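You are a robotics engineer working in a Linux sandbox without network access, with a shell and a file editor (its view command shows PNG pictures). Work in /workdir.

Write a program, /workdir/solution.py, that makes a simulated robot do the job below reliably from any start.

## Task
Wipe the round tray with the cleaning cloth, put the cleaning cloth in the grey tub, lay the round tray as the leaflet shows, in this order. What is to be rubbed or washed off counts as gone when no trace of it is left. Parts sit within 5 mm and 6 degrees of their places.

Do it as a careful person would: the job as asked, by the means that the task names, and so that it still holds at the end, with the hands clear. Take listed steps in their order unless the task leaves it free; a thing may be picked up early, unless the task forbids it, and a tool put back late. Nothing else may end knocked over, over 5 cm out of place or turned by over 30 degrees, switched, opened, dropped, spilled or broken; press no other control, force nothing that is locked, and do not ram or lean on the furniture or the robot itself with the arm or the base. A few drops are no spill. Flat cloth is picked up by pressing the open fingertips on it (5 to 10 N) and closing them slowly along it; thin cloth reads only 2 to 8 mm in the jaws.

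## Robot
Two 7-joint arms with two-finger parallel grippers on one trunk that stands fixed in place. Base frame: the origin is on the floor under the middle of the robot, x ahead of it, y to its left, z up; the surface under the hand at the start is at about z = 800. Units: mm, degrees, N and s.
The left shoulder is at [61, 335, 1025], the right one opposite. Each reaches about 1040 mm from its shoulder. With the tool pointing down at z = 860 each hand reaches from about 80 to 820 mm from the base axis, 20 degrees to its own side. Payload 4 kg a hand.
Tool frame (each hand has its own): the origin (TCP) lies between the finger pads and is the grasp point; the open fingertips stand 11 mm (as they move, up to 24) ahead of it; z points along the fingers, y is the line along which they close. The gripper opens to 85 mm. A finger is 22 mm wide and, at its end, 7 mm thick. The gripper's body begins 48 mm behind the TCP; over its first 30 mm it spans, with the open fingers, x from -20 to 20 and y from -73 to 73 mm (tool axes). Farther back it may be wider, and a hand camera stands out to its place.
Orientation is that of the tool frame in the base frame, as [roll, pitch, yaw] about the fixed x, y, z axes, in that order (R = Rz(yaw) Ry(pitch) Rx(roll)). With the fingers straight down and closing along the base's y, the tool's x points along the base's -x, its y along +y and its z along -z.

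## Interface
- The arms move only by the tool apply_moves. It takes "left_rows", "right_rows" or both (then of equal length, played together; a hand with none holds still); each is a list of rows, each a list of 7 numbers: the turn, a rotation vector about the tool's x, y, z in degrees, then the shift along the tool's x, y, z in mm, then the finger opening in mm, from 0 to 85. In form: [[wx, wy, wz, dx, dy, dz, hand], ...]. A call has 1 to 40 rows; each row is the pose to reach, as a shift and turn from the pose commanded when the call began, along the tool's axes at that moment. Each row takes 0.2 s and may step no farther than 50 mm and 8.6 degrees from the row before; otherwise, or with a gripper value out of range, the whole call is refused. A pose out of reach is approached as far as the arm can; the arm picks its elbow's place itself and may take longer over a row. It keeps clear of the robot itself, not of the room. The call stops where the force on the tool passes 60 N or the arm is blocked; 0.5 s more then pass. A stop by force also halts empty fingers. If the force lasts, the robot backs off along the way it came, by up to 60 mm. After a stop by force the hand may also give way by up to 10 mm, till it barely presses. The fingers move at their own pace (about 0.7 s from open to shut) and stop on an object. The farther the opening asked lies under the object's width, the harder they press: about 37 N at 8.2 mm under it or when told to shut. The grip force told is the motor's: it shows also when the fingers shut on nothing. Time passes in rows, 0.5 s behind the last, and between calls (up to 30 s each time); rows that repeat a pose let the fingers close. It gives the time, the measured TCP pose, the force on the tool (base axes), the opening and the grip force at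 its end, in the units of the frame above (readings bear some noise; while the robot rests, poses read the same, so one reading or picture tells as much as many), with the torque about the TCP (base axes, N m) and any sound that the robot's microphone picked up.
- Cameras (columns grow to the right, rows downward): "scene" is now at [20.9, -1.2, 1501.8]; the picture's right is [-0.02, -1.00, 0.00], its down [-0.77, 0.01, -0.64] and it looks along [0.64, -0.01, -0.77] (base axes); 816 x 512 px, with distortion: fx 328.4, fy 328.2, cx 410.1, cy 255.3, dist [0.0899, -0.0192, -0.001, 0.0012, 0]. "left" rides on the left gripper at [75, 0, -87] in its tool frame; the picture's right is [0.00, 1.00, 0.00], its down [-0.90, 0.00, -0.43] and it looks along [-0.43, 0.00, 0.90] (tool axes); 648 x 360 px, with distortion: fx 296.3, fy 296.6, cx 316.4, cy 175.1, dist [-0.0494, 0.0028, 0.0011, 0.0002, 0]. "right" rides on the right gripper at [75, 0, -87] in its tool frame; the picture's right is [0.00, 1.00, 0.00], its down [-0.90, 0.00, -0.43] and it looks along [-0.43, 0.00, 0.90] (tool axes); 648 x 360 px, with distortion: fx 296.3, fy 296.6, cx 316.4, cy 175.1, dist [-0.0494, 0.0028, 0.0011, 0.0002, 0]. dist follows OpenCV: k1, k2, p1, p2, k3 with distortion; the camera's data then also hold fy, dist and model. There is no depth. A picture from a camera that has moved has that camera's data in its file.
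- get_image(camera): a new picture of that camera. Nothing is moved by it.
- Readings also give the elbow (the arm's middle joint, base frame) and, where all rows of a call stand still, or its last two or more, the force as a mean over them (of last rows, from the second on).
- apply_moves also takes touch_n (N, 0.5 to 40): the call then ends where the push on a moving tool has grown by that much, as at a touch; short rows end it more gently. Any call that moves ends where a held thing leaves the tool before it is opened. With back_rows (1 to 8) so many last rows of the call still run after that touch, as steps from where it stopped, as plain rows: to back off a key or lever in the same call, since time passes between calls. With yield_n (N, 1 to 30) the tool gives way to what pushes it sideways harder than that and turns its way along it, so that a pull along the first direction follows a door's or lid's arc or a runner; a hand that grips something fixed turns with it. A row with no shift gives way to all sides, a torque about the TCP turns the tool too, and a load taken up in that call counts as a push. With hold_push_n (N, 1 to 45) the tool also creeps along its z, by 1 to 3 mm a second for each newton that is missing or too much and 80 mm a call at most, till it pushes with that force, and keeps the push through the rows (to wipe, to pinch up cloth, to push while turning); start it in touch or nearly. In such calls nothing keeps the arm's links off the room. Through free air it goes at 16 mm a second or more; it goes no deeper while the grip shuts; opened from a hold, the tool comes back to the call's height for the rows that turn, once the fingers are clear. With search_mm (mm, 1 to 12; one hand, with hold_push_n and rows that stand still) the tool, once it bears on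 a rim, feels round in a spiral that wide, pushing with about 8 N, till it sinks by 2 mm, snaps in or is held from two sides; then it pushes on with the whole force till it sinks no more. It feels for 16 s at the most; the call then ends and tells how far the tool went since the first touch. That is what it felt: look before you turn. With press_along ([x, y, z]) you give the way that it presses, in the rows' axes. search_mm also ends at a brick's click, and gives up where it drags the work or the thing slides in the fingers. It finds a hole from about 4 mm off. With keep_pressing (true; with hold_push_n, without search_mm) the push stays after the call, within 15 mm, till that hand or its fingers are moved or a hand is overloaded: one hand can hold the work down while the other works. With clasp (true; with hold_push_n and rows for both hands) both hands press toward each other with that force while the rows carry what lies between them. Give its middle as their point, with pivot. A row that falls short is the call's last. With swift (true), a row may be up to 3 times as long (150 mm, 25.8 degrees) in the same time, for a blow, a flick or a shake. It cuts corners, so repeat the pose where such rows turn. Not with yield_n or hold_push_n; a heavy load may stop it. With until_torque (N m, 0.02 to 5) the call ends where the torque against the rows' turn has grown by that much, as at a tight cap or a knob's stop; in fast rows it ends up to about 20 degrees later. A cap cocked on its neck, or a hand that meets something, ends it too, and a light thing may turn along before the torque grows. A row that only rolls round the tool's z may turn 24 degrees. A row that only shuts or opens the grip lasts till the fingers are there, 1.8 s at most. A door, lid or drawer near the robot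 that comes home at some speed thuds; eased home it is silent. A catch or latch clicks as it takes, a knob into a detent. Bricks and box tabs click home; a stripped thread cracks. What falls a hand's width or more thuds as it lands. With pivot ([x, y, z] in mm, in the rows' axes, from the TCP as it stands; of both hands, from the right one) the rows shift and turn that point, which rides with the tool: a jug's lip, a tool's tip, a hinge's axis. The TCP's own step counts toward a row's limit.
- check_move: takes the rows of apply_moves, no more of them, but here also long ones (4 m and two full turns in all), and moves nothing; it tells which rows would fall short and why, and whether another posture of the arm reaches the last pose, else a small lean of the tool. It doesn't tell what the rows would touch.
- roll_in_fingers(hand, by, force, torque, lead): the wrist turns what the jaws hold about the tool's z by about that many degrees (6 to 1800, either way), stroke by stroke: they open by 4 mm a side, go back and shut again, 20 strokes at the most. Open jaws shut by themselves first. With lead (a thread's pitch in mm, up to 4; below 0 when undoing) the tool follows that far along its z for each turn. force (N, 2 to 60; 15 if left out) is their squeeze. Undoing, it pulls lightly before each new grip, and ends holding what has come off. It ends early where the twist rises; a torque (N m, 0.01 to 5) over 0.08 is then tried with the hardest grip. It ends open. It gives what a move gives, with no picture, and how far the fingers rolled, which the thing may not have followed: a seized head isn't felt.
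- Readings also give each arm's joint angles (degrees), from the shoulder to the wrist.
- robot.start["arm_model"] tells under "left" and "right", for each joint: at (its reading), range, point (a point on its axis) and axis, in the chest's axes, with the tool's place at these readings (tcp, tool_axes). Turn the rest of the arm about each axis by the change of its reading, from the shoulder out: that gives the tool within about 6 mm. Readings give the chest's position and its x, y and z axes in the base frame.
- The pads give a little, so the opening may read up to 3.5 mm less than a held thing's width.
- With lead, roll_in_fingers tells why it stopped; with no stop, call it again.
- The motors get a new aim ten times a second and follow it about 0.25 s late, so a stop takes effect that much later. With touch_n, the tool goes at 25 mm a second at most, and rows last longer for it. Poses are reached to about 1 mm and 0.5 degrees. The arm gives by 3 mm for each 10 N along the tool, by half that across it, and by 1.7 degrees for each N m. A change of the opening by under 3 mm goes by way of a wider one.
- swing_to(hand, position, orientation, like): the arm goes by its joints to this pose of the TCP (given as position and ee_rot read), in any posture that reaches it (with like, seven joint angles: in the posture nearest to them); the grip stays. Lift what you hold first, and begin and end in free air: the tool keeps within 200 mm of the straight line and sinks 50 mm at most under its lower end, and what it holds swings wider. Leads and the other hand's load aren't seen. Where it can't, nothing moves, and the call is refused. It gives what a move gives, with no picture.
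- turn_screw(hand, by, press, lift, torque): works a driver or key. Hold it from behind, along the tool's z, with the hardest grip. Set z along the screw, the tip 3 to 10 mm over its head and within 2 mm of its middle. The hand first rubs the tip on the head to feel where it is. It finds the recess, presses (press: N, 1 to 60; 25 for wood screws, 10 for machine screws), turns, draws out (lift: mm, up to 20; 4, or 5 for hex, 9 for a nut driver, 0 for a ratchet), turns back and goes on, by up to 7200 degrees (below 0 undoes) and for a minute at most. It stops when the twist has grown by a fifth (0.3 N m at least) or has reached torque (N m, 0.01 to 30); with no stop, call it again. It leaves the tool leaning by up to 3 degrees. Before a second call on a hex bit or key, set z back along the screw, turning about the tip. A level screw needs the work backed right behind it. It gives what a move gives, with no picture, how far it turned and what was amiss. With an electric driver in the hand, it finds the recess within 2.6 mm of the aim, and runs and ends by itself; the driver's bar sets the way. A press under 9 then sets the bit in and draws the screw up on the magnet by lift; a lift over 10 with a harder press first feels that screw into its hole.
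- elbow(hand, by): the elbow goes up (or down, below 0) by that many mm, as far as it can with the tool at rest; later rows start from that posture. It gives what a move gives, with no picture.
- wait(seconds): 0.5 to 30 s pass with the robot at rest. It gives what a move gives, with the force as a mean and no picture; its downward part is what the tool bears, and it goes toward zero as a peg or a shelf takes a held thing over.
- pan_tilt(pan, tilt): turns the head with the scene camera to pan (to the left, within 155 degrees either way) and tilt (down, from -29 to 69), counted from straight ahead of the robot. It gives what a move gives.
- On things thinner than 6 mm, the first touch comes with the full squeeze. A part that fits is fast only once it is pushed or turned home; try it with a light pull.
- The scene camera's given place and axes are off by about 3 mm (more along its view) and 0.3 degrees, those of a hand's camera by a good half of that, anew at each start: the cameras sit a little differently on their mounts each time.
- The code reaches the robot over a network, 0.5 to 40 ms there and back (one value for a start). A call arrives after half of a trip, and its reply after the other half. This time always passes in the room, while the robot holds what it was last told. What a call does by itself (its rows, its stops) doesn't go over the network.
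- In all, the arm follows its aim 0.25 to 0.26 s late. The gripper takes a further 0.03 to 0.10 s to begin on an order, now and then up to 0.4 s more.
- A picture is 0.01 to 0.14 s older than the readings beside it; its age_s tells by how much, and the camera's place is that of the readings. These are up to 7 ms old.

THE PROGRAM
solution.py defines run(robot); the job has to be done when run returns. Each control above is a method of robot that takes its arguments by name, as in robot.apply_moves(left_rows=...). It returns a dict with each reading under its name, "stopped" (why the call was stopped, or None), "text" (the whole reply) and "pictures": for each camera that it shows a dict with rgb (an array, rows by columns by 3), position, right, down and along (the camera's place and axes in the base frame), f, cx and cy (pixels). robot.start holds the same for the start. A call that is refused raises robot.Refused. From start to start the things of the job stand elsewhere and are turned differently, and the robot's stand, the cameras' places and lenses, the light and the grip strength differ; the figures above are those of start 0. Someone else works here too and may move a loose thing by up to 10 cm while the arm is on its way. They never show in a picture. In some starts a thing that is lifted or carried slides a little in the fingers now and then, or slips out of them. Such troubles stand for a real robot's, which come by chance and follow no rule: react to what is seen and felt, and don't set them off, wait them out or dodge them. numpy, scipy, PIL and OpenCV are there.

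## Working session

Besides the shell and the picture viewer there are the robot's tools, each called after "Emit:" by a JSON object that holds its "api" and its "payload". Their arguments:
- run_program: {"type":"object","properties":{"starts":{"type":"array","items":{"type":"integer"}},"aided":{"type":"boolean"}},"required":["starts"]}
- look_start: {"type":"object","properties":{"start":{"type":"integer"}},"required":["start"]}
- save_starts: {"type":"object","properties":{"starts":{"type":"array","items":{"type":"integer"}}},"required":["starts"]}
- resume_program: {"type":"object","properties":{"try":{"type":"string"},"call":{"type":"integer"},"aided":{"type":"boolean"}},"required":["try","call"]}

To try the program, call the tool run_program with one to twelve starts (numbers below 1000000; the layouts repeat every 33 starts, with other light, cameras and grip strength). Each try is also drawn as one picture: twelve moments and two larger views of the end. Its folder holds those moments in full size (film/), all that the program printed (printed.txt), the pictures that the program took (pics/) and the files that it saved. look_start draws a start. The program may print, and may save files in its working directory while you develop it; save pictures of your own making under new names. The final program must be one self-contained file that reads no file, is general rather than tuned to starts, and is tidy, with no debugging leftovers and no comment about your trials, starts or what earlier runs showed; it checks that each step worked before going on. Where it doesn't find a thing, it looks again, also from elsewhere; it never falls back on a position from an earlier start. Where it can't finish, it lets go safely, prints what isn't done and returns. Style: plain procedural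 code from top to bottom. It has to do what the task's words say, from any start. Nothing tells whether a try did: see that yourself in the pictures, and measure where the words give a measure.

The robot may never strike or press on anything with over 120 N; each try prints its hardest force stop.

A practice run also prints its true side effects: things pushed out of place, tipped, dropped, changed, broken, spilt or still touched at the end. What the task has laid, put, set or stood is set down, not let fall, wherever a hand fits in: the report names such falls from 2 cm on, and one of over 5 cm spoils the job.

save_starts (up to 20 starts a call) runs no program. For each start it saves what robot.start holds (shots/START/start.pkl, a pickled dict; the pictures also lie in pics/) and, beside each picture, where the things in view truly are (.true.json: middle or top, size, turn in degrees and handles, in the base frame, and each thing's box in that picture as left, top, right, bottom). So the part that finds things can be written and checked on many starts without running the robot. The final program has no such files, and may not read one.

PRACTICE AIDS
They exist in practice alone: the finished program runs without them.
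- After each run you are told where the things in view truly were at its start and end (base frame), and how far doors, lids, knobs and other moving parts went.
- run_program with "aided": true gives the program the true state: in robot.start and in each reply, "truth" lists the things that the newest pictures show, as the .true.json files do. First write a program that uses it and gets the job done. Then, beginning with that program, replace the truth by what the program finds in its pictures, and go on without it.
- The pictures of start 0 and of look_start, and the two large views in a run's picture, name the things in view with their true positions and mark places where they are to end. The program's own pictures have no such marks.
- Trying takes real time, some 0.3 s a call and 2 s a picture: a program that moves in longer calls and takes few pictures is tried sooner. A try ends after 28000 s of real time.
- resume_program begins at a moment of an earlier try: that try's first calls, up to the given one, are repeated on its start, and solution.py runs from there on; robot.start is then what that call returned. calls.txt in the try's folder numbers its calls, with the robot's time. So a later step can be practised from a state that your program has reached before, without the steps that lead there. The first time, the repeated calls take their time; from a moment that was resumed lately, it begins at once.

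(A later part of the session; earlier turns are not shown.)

```bash
cd /workdir; wc -l src/*.py; cat src/g_lay.py
```

```text
   67 src/a_head.py
  299 src/b_see.py
  147 src/c_move.py
  226 src/d_plan.py
  260 src/e_find.py
  159 src/f_wipe.py
  223 src/g_lay.py
   67 src/z_dev.py
 1448 total


# ---------------------------------------------------------------- laying

def holds(job, hand):
    return job[hand]["load"] is not None and job[hand]["width"] > job[hand]["opening"] + 1.5


def check_around(job, hand, part):
    """Fit a part and its neighbours anew; false if it or another part is no longer where it was."""
    if hand == "right" and not on_tray(job, part) and not all_there(job, overview(job, hand)):
        return False
    view = look_closely(job, hand, part)
    if view is None:
        return False
    if part["kind"] == "soap" and not part["upset"]:
        read_print(part, view)
    job["steel"] = refine(job["steel"], [view], (1.5, 1.5, 0, 0, 0, 0.4))
    for item in [item for item in job["parts"] if item is not part and not on_tray(job, item)]:
        if in_view(view, item) > 0.7 and beside(item, part["foot"]) < 100:
            confirm(job, item, view)
    return all_there(job, view)


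def pick_up(job, plan):
    """Grip the part of a plan; false if something has moved or the part is not in the fingers afterwards."""
    hand, part, grip = plan["hand"], plan["part"], plan["grip"]
    arm, free = job[hand], overlap(plan) + 8 + 8 * part["upset"]
    if not travel(job, hand, raised(plan["take"], free + 17), plan["wide"]):
        return False
    before, view = dict(part), snap(job, hand)
    if not ((has_fallen(part) or confirm(job, part, view)) and all_there(job, view)) or mismatch(part, before) > 5:
        return False
    take = grip_pose(part, grip, plan["take"][3] + askew(part, before), plan["tilt"])
    if move(job, hand, [raised(take, free)], touch_n=4):
        return False
    settle(job, hand, raised(take, free))
    if not move(job, hand, [take], touch_n=4) or arm["at"][2] < take[2] + 3:
        settle(job, hand, take)
    if arm["at"][2] > take[2] + 3 + 4 * part["upset"]:
        return False
    set_opening(job, hand, *[grip[2] - 12] * 3)
    if not max(grip[2] - 4.5, 1.5) < arm["width"] < grip[2] + 4:
        return False
    plan["take"], arm["load"] = arm["pose"].copy(), plan
    return True


def carry(job, plan, pose):
    """Take the held part to a pose or over it; false if it is lost or stopped on the way."""
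    hand = plan["hand"]
    for extra in (0, 25, 80):
        if not holds(job, hand):
            break
        if not move(job, hand, plan_route(job, plan, job[hand]["pose"], pose, extra), step=32, rest=1):
            return holds(job, hand)
    return False


def held_part(job, plan, sag, in_doubt):
    """Where the camera shows the part in the fingers; if its sag is in doubt, its size in the picture tells it."""
    arm, part, take = job[plan["hand"]], plan["part"], plan["take"]
    foot = arm["at"] + arm["axes"] @ tool_axes(take).T @ (part["foot"] - take[:3]) - sag * UP
    gripped, view = thing(part["kind"], foot, part["yaw"] + arm["pose"][3] - take[3]), snap(job, plan["hand"])
    rough = search(part["kind"], [view], foot, (18, 18), foot[2])[0]
    guesses = [rough] + [dict(rough, foot=along_ray(rough, view, foot[2] - 7))] * in_doubt
    seen = best_of(refine(guess, [view], (1.5, 1.5, 3, 0, 0, 2)) for guess in guesses)
    if rough["score"] < 0.45 or seen["score"] < FAINT:
        return gripped
    shift = along_ray(seen, view, seen["foot"][2] - 1 if in_doubt else foot[2]) - foot
    trust = 0.5 if np.linalg.norm(shift) < 2.5 else 1
    return thing(part["kind"], foot + trust * shift, gripped["yaw"] + askew(seen, gripped))


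def set_down(job, plan):
    """Carry the held part to its goal and lower it till it bears; false if it is lost or finds no seat."""
    hand, part, goal = plan["hand"], plan["part"], plan["goal"]
    arm, sag, in_doubt, leeway = job[hand], 0.0, False, min(2.6 + 0.7 * len(job["failed grips"]), 5)
    move(job, hand, [raised(plan["take"], 12)], step=7)
    if not carry(job, plan, raised(plan["put"], 20)):
        return False
    for attempt in range(4):
        held = held_part(job, plan, sag, in_doubt)
        turn = askew(goal, held)
        put = np.r_[goal["foot"] + about_z(turn) @ (arm["at"] - held["foot"]), arm["pose"][3] + turn, arm["pose"][4]]
        settle(job, hand, at_height(put, max(put[2] + 12, arm["at"][2])))
        touched = move(job, hand, [raised(put, -9)], step=3, touch_n=3)
        error = arm["at"] - put[:3]
        if not holds(job, hand):
            return False
        if touched and np.linalg.norm(error[:2]) < 1.8 + 0.4 * attempt and abs(error[2]) < leeway:
            part.update(goal, foot=goal["foot"] + error * [1, 1, 0], tries=part["tries"] + on_tray(job, goal))
            return True
        if support(job, goal) is None:
            sag = np.clip(sag + error[2], -10, overlap(plan) + 6)
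        elif abs(error[2]) >= leeway:
            in_doubt = part["kind"] != "lid"
        move(job, hand, [at_height(arm["pose"], max(put[2], arm["at"][2]) + 14)], rest=1)
    return False


def put_back(job, hand):
    """Set a part that is still in the fingers down where it was taken, or failing that under the hand."""
    plan = job[hand]["load"]
    if holds(job, hand):
        carry(job, plan, raised(plan["take"], 25))
    if holds(job, hand):
        move(job, hand, [at_height(job[hand]["pose"], plan["take"][2] - 12)], step=3, touch_n=3)


def transfer(job, plan):
    """Carry out one plan; false if things have to be looked for again."""
    hand, part = plan["hand"], plan["part"]
    if not job[hand]["camera shift"].any():
        calibrate(job, hand)
    if not check_around(job, hand, part):
        return False
    plan = plan_transfer(job, hand, part, plan["goal"])
    if plan is None or part["upset"] and on_tray(job, plan["goal"]):
        return True
    gripped = pick_up(job, plan)
    laid = gripped and set_down(job, plan)
    if not laid:
        job["failed grips"].append(plan["take"])
        put_back(job, hand)
    spot = np.r_[job[hand]["at"][:2], COUNTER]
    let_go(job, hand, plan["loose" if laid else "wide"])
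    job["just surveyed"] = False
    if not laid:
        found = find_again(job, hand, part, spot)
        return inspect_tray(job, look_at_tray(job)) and found and gripped
    job["ruled out"] = []
    view = look_closely(job, hand, part)
    return view is not None and (not on_tray(job, part) or inspect_tray(job, view))


def sits_well(part, place, goal):
    """Whether a part is near enough to its place and to the middle of what it rests on; each new try eases this."""
    miss = max(apart(part, place) - 0.5, apart(part, goal), abs(askew(part, goal)) - 1.4)
    return not part["upset"] and miss < min(2.1 + 0.5 * part["tries"], 4.4)


def what_is_left(job):
    """The empty places of the leaflet's first unfinished stage, and the parts that are not in a place."""
    spare, first = list(job["parts"]), []
    for stage in LEAFLET:
        empty = []
        for kind, x, y in stage:
            place = thing(kind, job["tray"]["foot"] + [x, y, 0], LEAFLET_YAW)
            goal = thing(kind, 0.3 * place["foot"] + 0.7 * (support(job, place) or place)["foot"], LEAFLET_YAW)
            goal["foot"][2] = level(job, goal)
            rest = [part for part in spare if part["kind"] != kind or not sits_well(part, place, goal)]
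            if len(rest) == len(spare):
                empty.append(goal)
            spare = rest
        first = first or empty
    return first, spare


def lay_tray(job):
    """Lay the parts stage by stage, until a last look shows them all in their places."""
    measure_tray(job)
    setbacks, job["just surveyed"] = 0, False
    for _ in range(45):
        goals, spare = what_is_left(job)
        if goals:
            plan = plan_next(job, goals, spare)
            try:
                fine = plan is not None and transfer(job, plan)
            except RuntimeError:
                fine = False
            setbacks += 3 * (plan is None)
        else:
            fine = inspect_tray(job, look_at_tray(job))
            if fine and not what_is_left(job)[0]:
                return
        if not fine:
            setbacks += 1
            if setbacks > 14:
                break
            survey(job)
    raise RuntimeError("not in place: " + ", ".join(goal["kind"] for goal in what_is_left(job)[0]))


# ---------------------------------------------------------------- the job

def give_up(job):
    """Set down what the hands hold and take them clear."""
    for hand in SHOULDER:
        if holds(job, hand):
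            put_back(job, hand)
        elif hand == "right" and holds_cloth(job):
            move(job, hand, [at_height(job[hand]["pose"], COUNTER + 26)], touch_n=3)
        let_go(job, hand, job[hand]["width"] + 15)
    for hand in SHOULDER:
        park(job, hand)


def run(robot):
    job = {"robot": robot, "scene shift": np.zeros(3), "tray": None, "steel": None, "tub": None,
           "parts": [], "ruled out": [], "failed grips": [], "just surveyed": False}
    for hand, heading in (("left", -180), ("right", 180)):
        job[hand] = {"pose": np.r_[0.0, 0, 0, heading, 0], "opening": 85.0, "camera shift": np.zeros(3), "load": None}
    note(job, robot.start)
    left = ["wipe the round tray", "put the cloth in the grey tub", "lay the round tray"]
    try:
        park(job, "left")
        find_tray(job)
        survey(job, laying=False)
        calibrate(job, "right")
        wipe_tray(job)
        left.pop(0)
        cloth_to_tub(job)
        left.pop(0)
        lay_tray(job)
        left.pop(0)
        park(job, "right")
    except (RuntimeError, robot.Refused) as trouble:
        print(f"Not done: {'; '.join(left) or 'take the hands clear'} ({trouble}).")
        try:
            give_up(job)
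        except (RuntimeError, robot.Refused) as trouble:
            print(f"The hands are not clear ({trouble}).")
```

```bash
cd /workdir; cat src/e_find.py
```

```text
# ---------------------------------------------------------------- finding things

def support(job, item):
    """The part that a thing rests on at its place, or None."""
    kind = RESTS_ON.get(item["kind"])
    return next((part for part in job["parts"] if part["kind"] == kind and apart(part, item) < 12), None)


def on_top(job, part):
    """The part that rests on this one, or None."""
    return next((other for other in job["parts"] if support(job, other) is part), None)


def on_tray(job, item):
    return beside(job["tray"], item["foot"]) < 0


def level(job, item):
    """The height at which a part's foot rests at its place."""
    if support(job, item) is not None:
        return support(job, item)["foot"][2] + SEAT[item["kind"]]
    return COUNTER + max([FLOOR[kind] for kind in FLOOR if beside(job[kind], item["foot"]) < 0], default=0)


def in_view(view, item):
    """The share of a thing's top edge that the picture can show."""
    u, v = project(view, item["foot"] + outline(item["kind"])[0] @ about_z(item["yaw"]).T + SHAPE[item["kind"]][3] * UP)
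    return map_coordinates(view["free"], [v, u], order=1).mean()


def confirm(job, part, view):
    """Fit a known part anew in a close view; gives how well it shows there, or 0 if it is gone."""
    if part["upset"]:
        score = refine(part, [view], (1, 1, 1, 1, 1, 1))["score"]
        return score if score > FAINT else 0
    rough = search(part["kind"], [view], part["foot"], (12, 12), part["foot"][2])[0]
    if rough["score"] < CLEAR:
        return rough["score"] if rough["score"] > FAINT and apart(rough, part) < 6 else 0
    fine = refine(rough, [view], (1.5, 1.5, 2, 0, 0, 2))
    part.update(foot=along_ray(fine, view, level(job, fine)), yaw=part["yaw"] + askew(fine, part))
    return rough["score"]


def all_there(job, view):
    """Whether the parts off the round tray still stand where they were, as far as the view looks down on them."""
    rays = [(part, part["foot"] - view["position"]) for part in job["parts"] if not on_tray(job, part)]
    seen = [part for part, ray in rays if np.hypot(*ray[:2]) < -ray[2] and in_view(view, part) > 0.6]
    return job["just surveyed"] or all(confirm(job, dict(part), view) for part in seen)


def follow(item, view):
    """A tray or the tub as the view shows it, at its old place or near it; None if it does not show."""
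    guesses = [item] + search(item["kind"], [view], item["foot"], (110, 110), COUNTER, 3)
    fine = best_of(refine(guess, [view], (5, 5, 0, 0, 0, 1.5)) for guess in guesses)
    return fine if fine["score"] > 0.45 else None


def may_lean(job, part):
    """Whether a part overlaps a rim or another part, or may sit cocked on what carries it."""
    base = support(job, part)
    if base is not None:
        return part["kind"] == "lid" or apart(part, base) > 4
    return clearance(others(job, part, part), skin(part)) < -0.5


def measure_freely(job, hand, part, view):
    """Fit a part's height and lean too, in views from three sides; false if it does not show."""
    spots = [part["foot"] + about_z(bearing(hand, part["foot"])) @ [-45, side, 0] for side in (-65, 65)]
    views = [view] + [look_at(job, hand, spot) for spot in spots if viewpoint(hand, spot, 235) is not None]
    if has_fallen(part):
        best = search_fallen(views, middle_of(part)[None])
    else:
        heights = level(job, part) + np.arange(0, 20 if support(job, part) else 60, 8)
        guesses = [search(part["kind"], views, along_ray(part, view, z), (15, 15), z)[0] for z in heights]
        best = fit_freely(sorted(guesses, key=lambda guess: -guess["score"])[:3], views)
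    if best["score"] < 0.44 or best["foot"][2] < COUNTER - 6:
        return False
    if np.linalg.norm(best["lean"]) > 6 or abs(best["foot"][2] - level(job, best)) > 6:
        best["upset"] = True
    else:
        best = thing(best["kind"], np.r_[best["foot"][:2], level(job, best)], best["yaw"])
    part.update(best, yaw=part["yaw"] + askew(best, part))
    return True


def look_closely(job, hand, part):
    """Look down on a part and fit it anew; gives the view, or None if the part is gone."""
    view = look_at(job, hand, part["foot"])
    shown = not part["upset"] and confirm(job, part, view) >= CLEAR
    if shown and not may_lean(job, part) or measure_freely(job, hand, part, view) or shown:
        return view
    job["parts"] = [other for other in job["parts"] if other is not part]
    job["ruled out"].append(part)
    return None


def in_line(view, item, other):
    """Whether a view shows a thing's top just where it shows the top or the foot of another."""
    ray = top_of(item) - view["position"]
    misses = np.cross(ray / np.linalg.norm(ray), np.array([top_of(other), other["foot"]]) - view["position"])
    return np.linalg.norm(misses, axis=1).min() < 14


def find_again(job, hand, part, spot):
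    """Look for a part round the spot where the hand let go of it or lost it; false if it is not there."""
    view = look_at(job, hand, spot, 290)
    known = [other for other in job["parts"] if other is not part and other["kind"] != RESTS_ON.get(part["kind"])]
    heights = COUNTER + np.array([4, 22, 57 if part["kind"] == "lid" else 38])
    found = [item for z in heights for item in search(part["kind"], [view], spot, (100, 100), z, 4)]
    found = [item for item in found if not any(in_line(view, item, other) for other in known)]
    fits = [fit_freely([item], [view]) for item in sorted(found, key=lambda item: -item["score"])[:4]]
    fits = [fit for fit in fits if np.linalg.norm(fit["lean"]) < 50]
    if fits:
        part.update(best_of(fits), upset=True)
    return look_closely(job, hand, part) is not None


def read_print(soap, view):
    """Set the soap's yaw so that its print reads upright: the upper line of it is the bolder one."""
    grid = soap["foot"] + plan_grid((0, 0), (23, 14), 0.5) @ about_z(soap["yaw"]).T
    flat = from_above(view, mix(view, DARK), grid, SHAPE["soap"][3])
    ink = (flat - cv2.morphologyEx(flat, cv2.MORPH_OPEN, np.ones((15, 15), np.uint8))).mean(axis=0)
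    if ink[8:28].sum() > ink[29:49].sum():
        soap["yaw"] += 180


def look_at_tray(job):
    return look_at(job, "right", job["tray"]["foot"], 335)


def find_tray(job):
    """Find the round tray from the head, then closely from the right hand."""
    for pan in (None, -15, 15, 0):
        park(job, "right")
        if pan is not None:
            note(job, job["robot"].pan_tilt(pan=pan, tilt=48))
        for rough in search("tray", [snap(job, "scene")], (650, 0), (300, 550), COUNTER, 2):
            if rough["score"] > 0.5 and viewpoint("right", rough["foot"], 335) is not None:
                job["tray"] = follow(rough, look_at(job, "right", rough["foot"], 335))
                if job["tray"]:
                    if apart(job["tray"], rough) < 15:
                        job["scene shift"] = job["scene shift"] + job["tray"]["foot"] - rough["foot"]
                    return
    raise RuntimeError("the round tray was not found")


def measure_tray(job):
    """Fit the round tray in three close views; what is on it has moved with it."""
    laid, before = [part for part in job["parts"] if on_tray(job, part)], job["tray"]
    job["tray"] = follow(before, look_at_tray(job))
    if job["tray"] is None:
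        find_tray(job)
    views = [look_at(job, "right", job["tray"]["foot"] + [x, y, 0], 245) for x, y in ((-50, -50), (40, 0), (-50, 45))]
    job["tray"] = refine(job["tray"], views, (2, 2, 0, 0, 0, 0))
    if apart(job["tray"], before) > 3:
        for part in laid:
            part["foot"] = part["foot"] + job["tray"]["foot"] - before["foot"]


def inspect_tray(job, view):
    """See that the round tray and the parts on it are where they were; false if a part is gone."""
    seen = follow(job["tray"], view)
    if seen is None or apart(seen, job["tray"]) > 4.5:
        measure_tray(job)
        view = look_at_tray(job)
    count = len(job["parts"])
    for part in [part for part in job["parts"] if on_tray(job, part) and on_top(job, part) is None]:
        seen = dict(part)
        if in_view(view, part) > 0.7 and (not confirm(job, seen, view) or mismatch(seen, part) > 3):
            look_closely(job, "right", part)
    return len(job["parts"]) == count


def find_parts(job, views, least):
    """Add the parts that the views show to those known on the round tray; gives the kinds still missing."""
    middle, wanted = job["tray"]["foot"], list(PARTS)
    job["parts"] = [part for part in job["parts"] if (on_tray(job, part) or part["upset"]) and not has_fallen(part)]
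    for part in job["parts"]:
        wanted.remove(part["kind"])
    for kind in dict.fromkeys(wanted):
        found = search(kind, views, middle + [-150, 270, 0], (310, 500), COUNTER + 2, 12)
        for base in job["parts"]:
            if base["kind"] == RESTS_ON.get(kind) and on_top(job, base) is None:
                found += search(kind, views, base["foot"], (8, 8), base["foot"][2] + SEAT[kind])
        for rough in sorted(found, key=lambda item: -item["score"]):
            taken = any(apart(part, rough) < 42 and part is not support(job, rough) for part in job["parts"])
            mistaken = any(apart(item, rough) < 10 and item["kind"] == kind for item in job["ruled out"])
            astray = rough["foot"][0] > middle[0] - 50 and beside(job["tray"], rough["foot"]) > 60
            shown = rough["score"] > least * (0.66 if kind == "beaker" else 1)
            if kind in wanted and shown and not (taken or mistaken or astray):
                rough["foot"][2] = level(job, rough)
                job["parts"].append(dict(rough, tries=0))
                wanted.remove(kind)
    return wanted


def find_fallen(job, views, least):
    """Add a beaker that lies on its side to the parts; false if the views show none."""
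    spots = plan_grid(job["tray"]["foot"] + [-150, 170, 0], (310, 400), 5).reshape(-1, 3) + (COUNTER + 35) * UP
    free = beside(job["tub"], spots) > 0
    for part in job["parts"]:
        free &= (part["kind"] != "beaker") | (np.linalg.norm(spots - middle_of(part), axis=1) > 50)
    fallen = search_fallen(views, spots[free])
    if fallen["score"] < least or middle_of(fallen)[2] < COUNTER + 12:
        return False
    job["parts"].append(dict(fallen, tries=0))
    return True


def overview(job, hand, shift=(0, 0)):
    """A view from high over the counter's front."""
    x, y, _ = job["tray"]["foot"]
    swing(job, hand, np.array([x - 370 + shift[0], 540 if hand == "left" else y + 200 + shift[1], 1094, 0, 18]))
    return snap(job, hand)


def survey(job, laying=True):
    """Find the steel tray, the tub and all parts not yet laid, with all three cameras."""
    middle = job["tray"]["foot"]
    for shift, least in (((0, 0), 0.48), ((45, 50), 0.46), ((-40, -90), 0.42), ((60, -30), 0.38)):
        park(job, "left")
        park(job, "right")
        views = [snap(job, "scene"), overview(job, "left", shift), overview(job, "right", shift)]
        if job["parts"]:
            views.append(look_at_tray(job))
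        for kind in ("steel", "tub"):
            rough = search(kind, views, middle + [-280, 170, 0], (150, 400), COUNTER)[0]
            if rough["score"] > FAINT:
                job[kind] = refine(rough, views[2:3], (3, 3, 0, 0, 0, 1.5))
        missing = [kind for kind in ("steel", "tub") if job[kind] is None] or find_parts(job, views, least)
        if laying and "beaker" in missing and find_fallen(job, views, least + 0.1):
            missing.remove("beaker")
        job["just surveyed"] = True
        if not missing:
            return
    job["ruled out"] = []
    if job["steel"] is None or job["tub"] is None:
        raise RuntimeError("the grey tub or the steel tray was not found")


def calibrate(job, hand):
    """See one round part from three sides to learn how the hand's camera sits on its mount."""
    turns = (-80, 0, 80)
    for part in sorted(job["parts"], key=lambda item: abs(np.linalg.norm(item["foot"] - SHOULDER[hand]) - 520)):
        if is_round(part["kind"]) and all(viewpoint(hand, part["foot"], 235, turn) is not None for turn in turns):
            rows, seen = [], []
            for turn in turns:
                view = look_at(job, hand, part["foot"], turn=turn)
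                rough = search(part["kind"], [view], part["foot"], (15, 15), part["foot"][2])[0]
                if rough["score"] < CLEAR:
                    break
                seen += list(refine(rough, [view], (1.5, 1.5, 4, 0, 0, 0))["foot"] - part["foot"])
                rows += list(np.c_[np.eye(3)[:, :2], -job[hand]["axes"]])
            else:
                answer = np.linalg.lstsq(np.array(rows), np.array(seen), rcond=None)[0]
                if np.abs(np.array(rows) @ answer - seen).max() < 2.5 and np.abs(answer[2:]).max() < 9:
                    job[hand]["camera shift"] = answer[2:]
                    return
```

```bash
cd /workdir; cat src/a_head.py src/b_see.py
```

```text
"""Wipe the round tray, put the cloth in the grey tub and lay the tray as the leaflet shows."""
from itertools import product

import cv2
import numpy as np
from scipy import fft
from scipy.ndimage import map_coordinates
from scipy.sparse import csgraph, csr_matrix
from scipy.spatial import cKDTree
from scipy.spatial.transform import Rotation

UP = np.array([0.0, 0.0, 1.0])
COUNTER = 800.0
CAMERA = np.array([75.0, 0.0, -87.0])
SHOULDER = {"left": np.array([61.0, 335.0, 1025.0]), "right": np.array([61.0, -335.0, 1025.0])}

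# Weights on log(R, G, B): an edge counts where this mix falls from the inside to the outside.
# Glare on the steel can outshine the white parts, so a CONTRAST edge counts either way.
DARK, CONTRAST = (-0.33, -0.33, -0.33), (0.33, 0.33, 0.33)
TEAL, NOT_TEAL = (-2.0, 1.3, 0.7), (2.0, -1.3, -0.7)
LEMON, GOLD = (-1.4, 2.3, -0.8), (0.3, 0.7, -1.0)
RED, BLUE, PINK = (2.4, -2.0, -0.3), (-1.0, -0.2, 1.2), (1.0, -1.6, 0.6)
FAINT, CLEAR = 0.35, 0.55

# Half length, half width, corner radius and height of each kind of thing.
SHAPE = {
    "tray": (151, 151, 151, 30), "steel": (185, 100, 12, 14), "tub": (105, 75, 14, 55),
    "coaster": (31.3, 31.3, 31.3, 11.3), "beaker": (28.8, 28.8, 28.8, 88), "jar": (27, 27, 27, 60),
    "lid": (27, 27, 27, 31), "dish": (40, 28, 7, 12.7), "soap": (30, 20, 3, 22),
}
BEAKER_TAPER = 4.3
# The edges that a thing shows: inset from its outline, height over its foot, colour.
EDGES = {
    "tray": [(1.5, 29, DARK)],
    "steel": [(0, 13, BLUE)],
    "tub": [(0, 55, BLUE), (3.5, 55, DARK)],
    "coaster": [(0.2, 11, CONTRAST), (3.6, 11, DARK)],
    "beaker": [(0, 88, TEAL), (3, 88, NOT_TEAL)],
    "jar": [(0, 60, CONTRAST), (3.5, 60, DARK)],
    "lid": [(-0.2, 10.5, RED), (19, 30, GOLD)],
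    "dish": [(0, 12.7, CONTRAST), (4, 12.7, DARK)],
    "soap": [(0.2, 19.5, LEMON)],
}
# Ways to grip a part: offset along the closing line, that line's direction in the part's frame, width,
# height of the contact and of the fingertips. The narrow ones pinch a wall.
GRIPS = {
    "coaster": [(0, None, 62.6, 7, 2), (28.5, None, 5.5, 9, 5.7), (-28.5, None, 5.5, 9, 5.7)],
    "beaker": [(0, None, 57.6, 84, 62)],
    "jar": [(0, None, 54, 45, 26)],
    "lid": [(0, None, 17.7, 23, 13)],
    "soap": [(0, 90, 40, 17, 11), (0, 0, 60, 17, 11)],
    "dish": [(0, 90, 56, 8, 2), (38, 0, 4, 9, 5.7), (-38, 0, 4, 9, 5.7), (26, 90, 4, 9, 5.7), (-26, 90, 4, 9, 5.7)],
}
FALLEN_GRIPS = [(0, None, 55.5, 62, 49), (0, None, 53.5, 44, 31), (0, None, 56.5, 76, 63), (0, None, 52, 26, 13)]
# The leaflet's plan, stage by stage: kind and place from the round tray's middle.
LEAFLET = [
    [("jar", -50, -55), ("coaster", 50, -46), ("coaster", 50, 46), ("dish", -50, 40)],
    [("lid", -50, -55), ("beaker", 50, -46), ("beaker", 50, 46), ("soap", -50, 40)],
]
LEAFLET_YAW = -90.0
# What a part rests on when it is laid, and how far over that thing's foot.
RESTS_ON = {"lid": "jar", "soap": "dish", "beaker": "coaster"}
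SEAT = {"lid": 52.7, "soap": 5.0, "beaker": 5.0}
PARTS = ["lid", "soap", "beaker", "beaker", "dish", "jar", "coaster", "coaster"]
FLOOR = {"tray": 5.0, "steel": 4.0, "tub": 4.0}
TRAVEL = 940.0
PARK = {"left": np.array([330.0, 640.0, 1120.0, 0.0, 18.0]), "right": np.array([470.0, -470.0, 1080.0, -15.0, 0.0])}


# ---------------------------------------------------------------- geometry

def about_z(yaw):
    return Rotation.from_euler("z", yaw, degrees=True).as_matrix()


def wrap(angle, period=360.0):
    return (angle + period / 2) % period - period / 2


def is_round(kind):
    return SHAPE[kind][0] == SHAPE[kind][2]


def thing(kind, foot, yaw=0.0, lean=(0, 0, 0)):
    """The foot is the middle of a thing's underside, its lean a rotation vector; an upset thing leans or is perched."""
    return dict(kind=kind, foot=np.array(foot, float), yaw=float(yaw), lean=np.array(lean, float), upset=False)


def axes_of(item):
    return Rotation.from_rotvec(item["lean"], degrees=True).as_matrix() @ about_z(item["yaw"])


def has_fallen(item):
    return item["kind"] == "beaker" and np.linalg.norm(item["lean"]) > 55


def leaning(item):
    """The heading toward which a thing leans."""
    return np.degrees(np.arctan2(-item["lean"][0], item["lean"][1]))


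def on_its_side(middle, heading):
    """A beaker that lies with its mouth toward a heading."""
    beaker = thing("beaker", middle, 0, about_z(heading) @ [0, 87, 0])
    return dict(beaker, foot=middle - axes_of(beaker) @ UP * SHAPE["beaker"][3] / 2, upset=True)


def top_of(item):
    """The middle of the edge by which a thing is mainly seen."""
    return item["foot"] + axes_of(item) @ UP * EDGES[item["kind"]][0][1]


def middle_of(item):
    return (item["foot"] + top_of(item)) / 2


def outline(kind, inset=0.0, count=64):
    """Points along a thing's outline in its own frame, and their outward normals."""
    a, b, r = SHAPE[kind][:3]
    if is_round(kind):
        t = np.linspace(0, 2 * np.pi, count, endpoint=False)
        normals = np.c_[np.cos(t), np.sin(t), 0 * t]
        return normals * (r - inset), normals
    points, normals = [], []
    for along, out, half, far in ((0, 1, a, b), (1, 0, b, a)):
        for s in np.linspace(r - half, half - r, round(count / 2 * half / (a + b))):
            for side in (-1, 1):
                normals.append(side * np.eye(3)[out])
                points.append(s * np.eye(3)[along] + (far - inset) * normals[-1])
    return np.array(points), np.array(normals)


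def skin(item):
    """Points on a thing's underside and round its top."""
    edge = outline(item["kind"], count=32)[0]
    return item["foot"] + np.r_[edge, edge[::2] / 2, edge[::2] + SHAPE[item["kind"]][3] * UP] @ axes_of(item).T


def beside(item, points):
    """Level distance of points from a thing's outline, below zero inside it."""
    (a, b, r, height), middle, yaw = SHAPE[item["kind"]], item["foot"], item["yaw"]
    if has_fallen(item):
        a, r, middle, yaw = height / 2, 0, middle_of(item), leaning(item)
    q = np.abs((points - middle) @ about_z(yaw))[..., :2] - [a - r, b - r]
    return np.linalg.norm(np.maximum(q, 0), axis=-1) + np.minimum(q.max(axis=-1), 0) - r


def apart(item, other):
    """Level distance between two things."""
    return np.linalg.norm((item["foot"] - other["foot"])[:2])


def askew(item, other):
    """The turn between two things, as far as their shape shows it."""
    return 0.0 if is_round(item["kind"]) else wrap(item["yaw"] - other["yaw"], 180)


def mismatch(item, other):
    """The shift in mm or the turn in degrees between two things, whichever is more."""
    return max(apart(item, other), abs(askew(item, other)))


def fingertip(opening):
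    """How far the fingertips stand ahead of the TCP."""
    return np.interp(opening, [10, 25, 40, 55, 70, 85], [24.2, 23.8, 22.5, 20.1, 16.3, 11.0])


def finger_sections(opening):
    """Cuts through one finger from its tip back: half width, inner and outer side, z."""
    tip, inner = fingertip(opening), opening / 2
    return np.array([(11, inner, inner + 7, tip), (11, inner, inner + 13, tip - 7),
                     (14, inner, inner + 16, tip - 39), (15, inner - 3, inner + 34, tip - 45),
                     (20, 0, 68, -85)])


# ---------------------------------------------------------------- seeing

def project(view, points):
    """Pixel columns and rows of points in the base frame."""
    q = (points - view["position"]) @ view["axes"].T
    x, y = q[..., 0] / np.maximum(q[..., 2], 1), q[..., 1] / np.maximum(q[..., 2], 1)
    k1, k2, p1, p2, k3 = view["dist"]
    r2 = np.minimum(x * x + y * y, 3)
    gain = 1 + r2 * (k1 + r2 * (k2 + r2 * k3))
    return (view["f"] * (x * gain + 2 * p1 * x * y + p2 * (r2 + 2 * x * x)) + view["cx"],
            view["fy"] * (y * gain + p1 * (r2 + 2 * y * y) + 2 * p2 * x * y) + view["cy"])


def make_view(picture, tool=None, shift=(0, 0, 0)):
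    """A picture ready for matching; "free" marks the pixels that the fingers do not hide."""
    u, _, v = np.linalg.svd(np.array([picture["right"], picture["down"], picture["along"]], float))
    view = {key: picture[key] for key in ("f", "cx", "cy")}
    view.update(axes=u @ v, position=np.array(picture["position"], float) + shift,
                fy=picture.get("fy", picture["f"]), dist=picture.get("dist", [0] * 5))
    view["log"] = cv2.GaussianBlur(np.log(np.asarray(picture["rgb"], np.float32) + 20), (0, 0), 0.6)
    free = np.zeros(view["log"].shape[:2], np.uint8)
    free[3:-3, 3:-3] = 1
    if tool is not None:
        cuts = finger_sections(tool["width"])
        for side in (-1, 1):
            for pair in (cuts[:3], cuts[2:4], [cuts[3], (18, 25, 68, -55)]):
                corners = np.array([(sx * x, side * y, z) for x, y0, y1, z in pair
                                    for y in (y0, y1) for sx in (-1, 1)])
                pixels = np.transpose(project(view, tool["at"] + corners @ tool["axes"].T))
                cv2.fillConvexPoly(free, cv2.convexHull(pixels.astype(np.int32)), 0)
        free = cv2.erode(free, np.ones((7, 7), np.uint8))
    view["free"] = free.astype(np.float32)
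    return view


def mix(view, colour):
    if colour not in view:
        view[colour] = view["log"] @ np.float32(colour)
    return view[colour]


def plan_grid(middle, half, step):
    xs, ys = (np.arange(-round(h / step), round(h / step) + 1) * step for h in half)
    return np.stack(np.meshgrid(middle[0] + xs, middle[1] + ys, [0.0], indexing="ij"), -1)[:, :, 0]


def from_above(view, image, grid, z):
    """The picture as it would lie on the level plane at height z."""
    u, v = project(view, grid + z * UP)
    return cv2.remap(image, u.astype(np.float32), v.astype(np.float32), cv2.INTER_LINEAR)


def search(kind, views, middle, half, z, count=1):
    """The places within middle +- half where the views best show a thing of this kind."""
    size = SHAPE[kind][0] if is_round(kind) else np.hypot(*SHAPE[kind][:2])
    step = 1.5 if size < 60 else 3.0
    pad = int(size / step) + 2
    grid = plan_grid(middle, np.add(half, pad * step), step)
    padded = [fft.next_fast_len(n) for n in grid.shape[:2]]
    inner = np.s_[:grid.shape[0] - 2 * pad, :grid.shape[1] - 2 * pad]

    def stencil(inset, yaw, power):
        points, normals = (p @ about_z(yaw).T for p in outline(kind, inset, 160))
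        marks = np.zeros(padded, np.complex64)
        values = (-normals[:, 0] - 1j * normals[:, 1]) ** power if power else 1
        np.add.at(marks, tuple(np.round(points[:, :2] / step + pad).astype(int).T), values)
        return fft.fft2(marks).conj() / len(points) / len(EDGES[kind])

    slopes, seen = [], 0
    for view in views:
        pixel = np.linalg.norm(view["position"] - [*middle[:2], z]) / view["f"]
        slopes.append([])
        for inset, height, colour in EDGES[kind]:
            image = cv2.GaussianBlur(mix(view, colour), (0, 0), max(0.3, 0.4 * step / pixel))
            flat, free = (from_above(view, i, grid, z + height) for i in (image, view["free"]))
            dx, dy = np.gradient(flat * np.float32(max(1, pixel / step)))
            slope = (dx + 1j * dy) / np.sqrt(dx * dx + dy * dy + 0.03 ** 2)
            slopes[-1].append(fft.fft2(free * slope ** (1 + (colour == CONTRAST)), padded))
            seen = seen + fft.ifft2(fft.fft2(free, padded) * stencil(inset, 0, 0)).real[inner]
    yaws = [0.0] if is_round(kind) else np.arange(-180, 0, np.degrees(2.5 * step / size))
    slack = cv2.getStructuringElement(cv2.MORPH_ELLIPSE, (2 * round(4.5 / step) + 1,) * 2)
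    maps = []
    for yaw in yaws:
        stencils = [stencil(inset, yaw, 1 + (colour == CONTRAST)) for inset, _, colour in EDGES[kind]]
        matches = [fft.ifft2(sum(f * s for f, s in zip(fields, stencils))).real[inner] for fields in slopes]
        maps.append(sum(0.2 * m + 0.8 * cv2.dilate(m.copy(), slack) for m in matches))
    best = np.max(maps, axis=0) / np.maximum(cv2.dilate(seen, slack), 0.5 if len(views) == 1 else 1.3)
    turn, grid, found = np.argmax(maps, axis=0), grid[pad:-pad, pad:-pad], []
    for _ in range(count):
        cell = np.unravel_index(best.argmax(), best.shape)
        found.append(dict(thing(kind, grid[cell] + z * UP, yaws[turn[cell]]), score=float(best[cell])))
        best[np.linalg.norm(grid - grid[cell], axis=2) < 25] = -1
    return found


def edges_seen(item, eyes):
    """Colour, points and outward normals of the edges that show from the eyes, in the frame of a thing's top."""
    kind = item["kind"]
    if has_fallen(item):
        facing = eyes * [1, 1, 0] / np.linalg.norm(eyes[..., :2], axis=-1, keepdims=True)
        sideways, t = np.cross(UP, facing), np.linspace(-0.9, 0.9, 16)[:, None]
        arc = facing * np.sqrt(1 - t * t) + sideways * t
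        lines = [((1 - t) / 2, side * sideways, side * sideways) for side in (-1, 1)]
        lines += [(1, arc, -UP), (0, arc, UP)]
        return [(TEAL, out * (SHAPE[kind][0] - BEAKER_TAPER * depth) - UP * SHAPE[kind][3] * depth, normals)
                for depth, out, normals in lines]
    edges = []
    for inset, height, colour in EDGES[kind]:
        points, normals = outline(kind, inset, 72)
        if colour == LEMON:  # a block's outline runs along its foot on the sides that face the camera
            height = np.where(((eyes - points) * normals).sum(axis=2, keepdims=True) > 0, 3, height)
        edges.append((colour, points + (height - EDGES[kind][0][1]) * UP, normals))
    return edges


def edge_scores(item, views, changes, gap):
    """How well the edges fit for each change (x, y, z, lean about x, lean about y, yaw) of a thing."""
    leaned = Rotation.from_rotvec(item["lean"] + changes[:, 3:] * [1, 1, 0], degrees=True)
    turns = (leaned * Rotation.from_rotvec(np.outer(item["yaw"] + changes[:, 5], UP), degrees=True)).as_matrix()
    places = top_of(item) + changes[:, None, :3]
    total, seen = 0, 0
    for view in views:
        step = gap * np.linalg.norm(view["position"] - top_of(item)) / view["f"]
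        edges = edges_seen(item, (view["position"] - places) @ turns)
        for colour, points, normals in edges:
            pairs = np.reshape([-step, step], (2, 1, 1, 1)) * normals + points
            u, v = project(view, pairs @ turns.transpose(0, 2, 1) + places)
            inside, outside = map_coordinates(mix(view, colour), [v, u], order=1)
            free = map_coordinates(view["free"], [v[1], u[1]], order=1)
            fall = np.tanh((inside - outside) / 0.25)
            total = total + (np.maximum(fall, -0.6 * fall * (colour == CONTRAST)) * free).mean(axis=1)
            seen = seen + free.mean(axis=1)
    return total / np.maximum(seen, 0.3 * len(edges))


def changed(item, change):
    """A thing after such a change, which turns it about the middle of its top."""
    result = thing(item["kind"], item["foot"], item["yaw"] + change[5], item["lean"] + [*change[3:5], 0])
    result["foot"] += top_of(item) + change[:3] - top_of(result)
    return result


def refine(item, views, spread):
    """Fit a thing's edges closely; spread gives the doubt in x, y, z, lean about x and y, and yaw."""
    spread = np.array(spread, float) * [1, 1, 1, 1, 1, not is_round(item["kind"])] + 1e-4
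    random = np.random.default_rng(0)
    mean, cover = np.zeros(6), np.eye(6)
    for gap in np.geomspace(2.0, 0.9, 14):
        draws = random.multivariate_normal(mean, cover, 240)
        merit = edge_scores(item, views, draws * spread, gap) - 0.002 * (draws ** 2).sum(axis=1)
        best = draws[np.argsort(-merit)[:30]]
        cover = 0.3 * cover + 0.7 * (best - mean).T @ (best - mean) / len(best)
        mean = best.mean(axis=0)
    return dict(changed(item, mean * spread), score=float(edge_scores(item, views, mean[None] * spread, 1.2)[0]))


def fit_freely(guesses, views):
    """The best fit near any of the guesses, with height and lean left free."""
    random, starts = np.random.default_rng(0), []
    for guess in guesses:
        changes = random.normal(size=(3000, 6)) * [3.5, 3.5, 5, 22, 22, 10 * (not is_round(guess["kind"]))]
        scores = edge_scores(guess, views, changes, 2.2)
        starts += [(scores[index], changed(guess, changes[index])) for index in np.argsort(-scores)[:2]]
    fits = [refine(start, views, (2, 2, 3.5, 7, 7, 4)) for _, start in sorted(starts, key=lambda pair: -pair[0])[:4]]
    return refine(best_of(fits), views, (1, 1, 1.5, 4, 4, 2))


def search_fallen(views, spots):
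    """The best fit of a beaker on its side, about the one among the spots that is most teal in all views."""
    teal = np.full(len(spots), np.inf)
    for view in views:
        image = cv2.GaussianBlur(mix(view, TEAL) - np.median(mix(view, TEAL)), (0, 0), 4)
        shade, free = (map_coordinates(i, project(view, spots)[::-1], order=1) for i in (image, view["free"]))
        teal = np.where(free > 0.9, np.minimum(teal, shade), teal)
    middle = spots[np.nan_to_num(teal, posinf=0).argmax()]
    shifts, guesses = np.random.default_rng(0).normal(size=(500, 6)) * [13, 13, 8, 0, 0, 0], []
    for beaker in [on_its_side(middle, heading) for heading in range(0, 360, 20)]:
        scores = edge_scores(beaker, views, shifts, 5)
        guesses.append(dict(changed(beaker, shifts[scores.argmax()]), score=scores.max()))
    index = np.argmax([guess["score"] for guess in guesses])
    return dict(fit_freely([guesses[index], guesses[index - len(guesses) // 2]], views), upset=True)


def best_of(fits):
    return max(fits, key=lambda fit: fit["score"])


def along_ray(item, view, z):
    """The thing's foot if it stands at height z and still shows at the same spot in the view."""
    ray = top_of(item) - view["position"]
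    return item["foot"] + ray * (z - item["foot"][2]) / ray[2]
```

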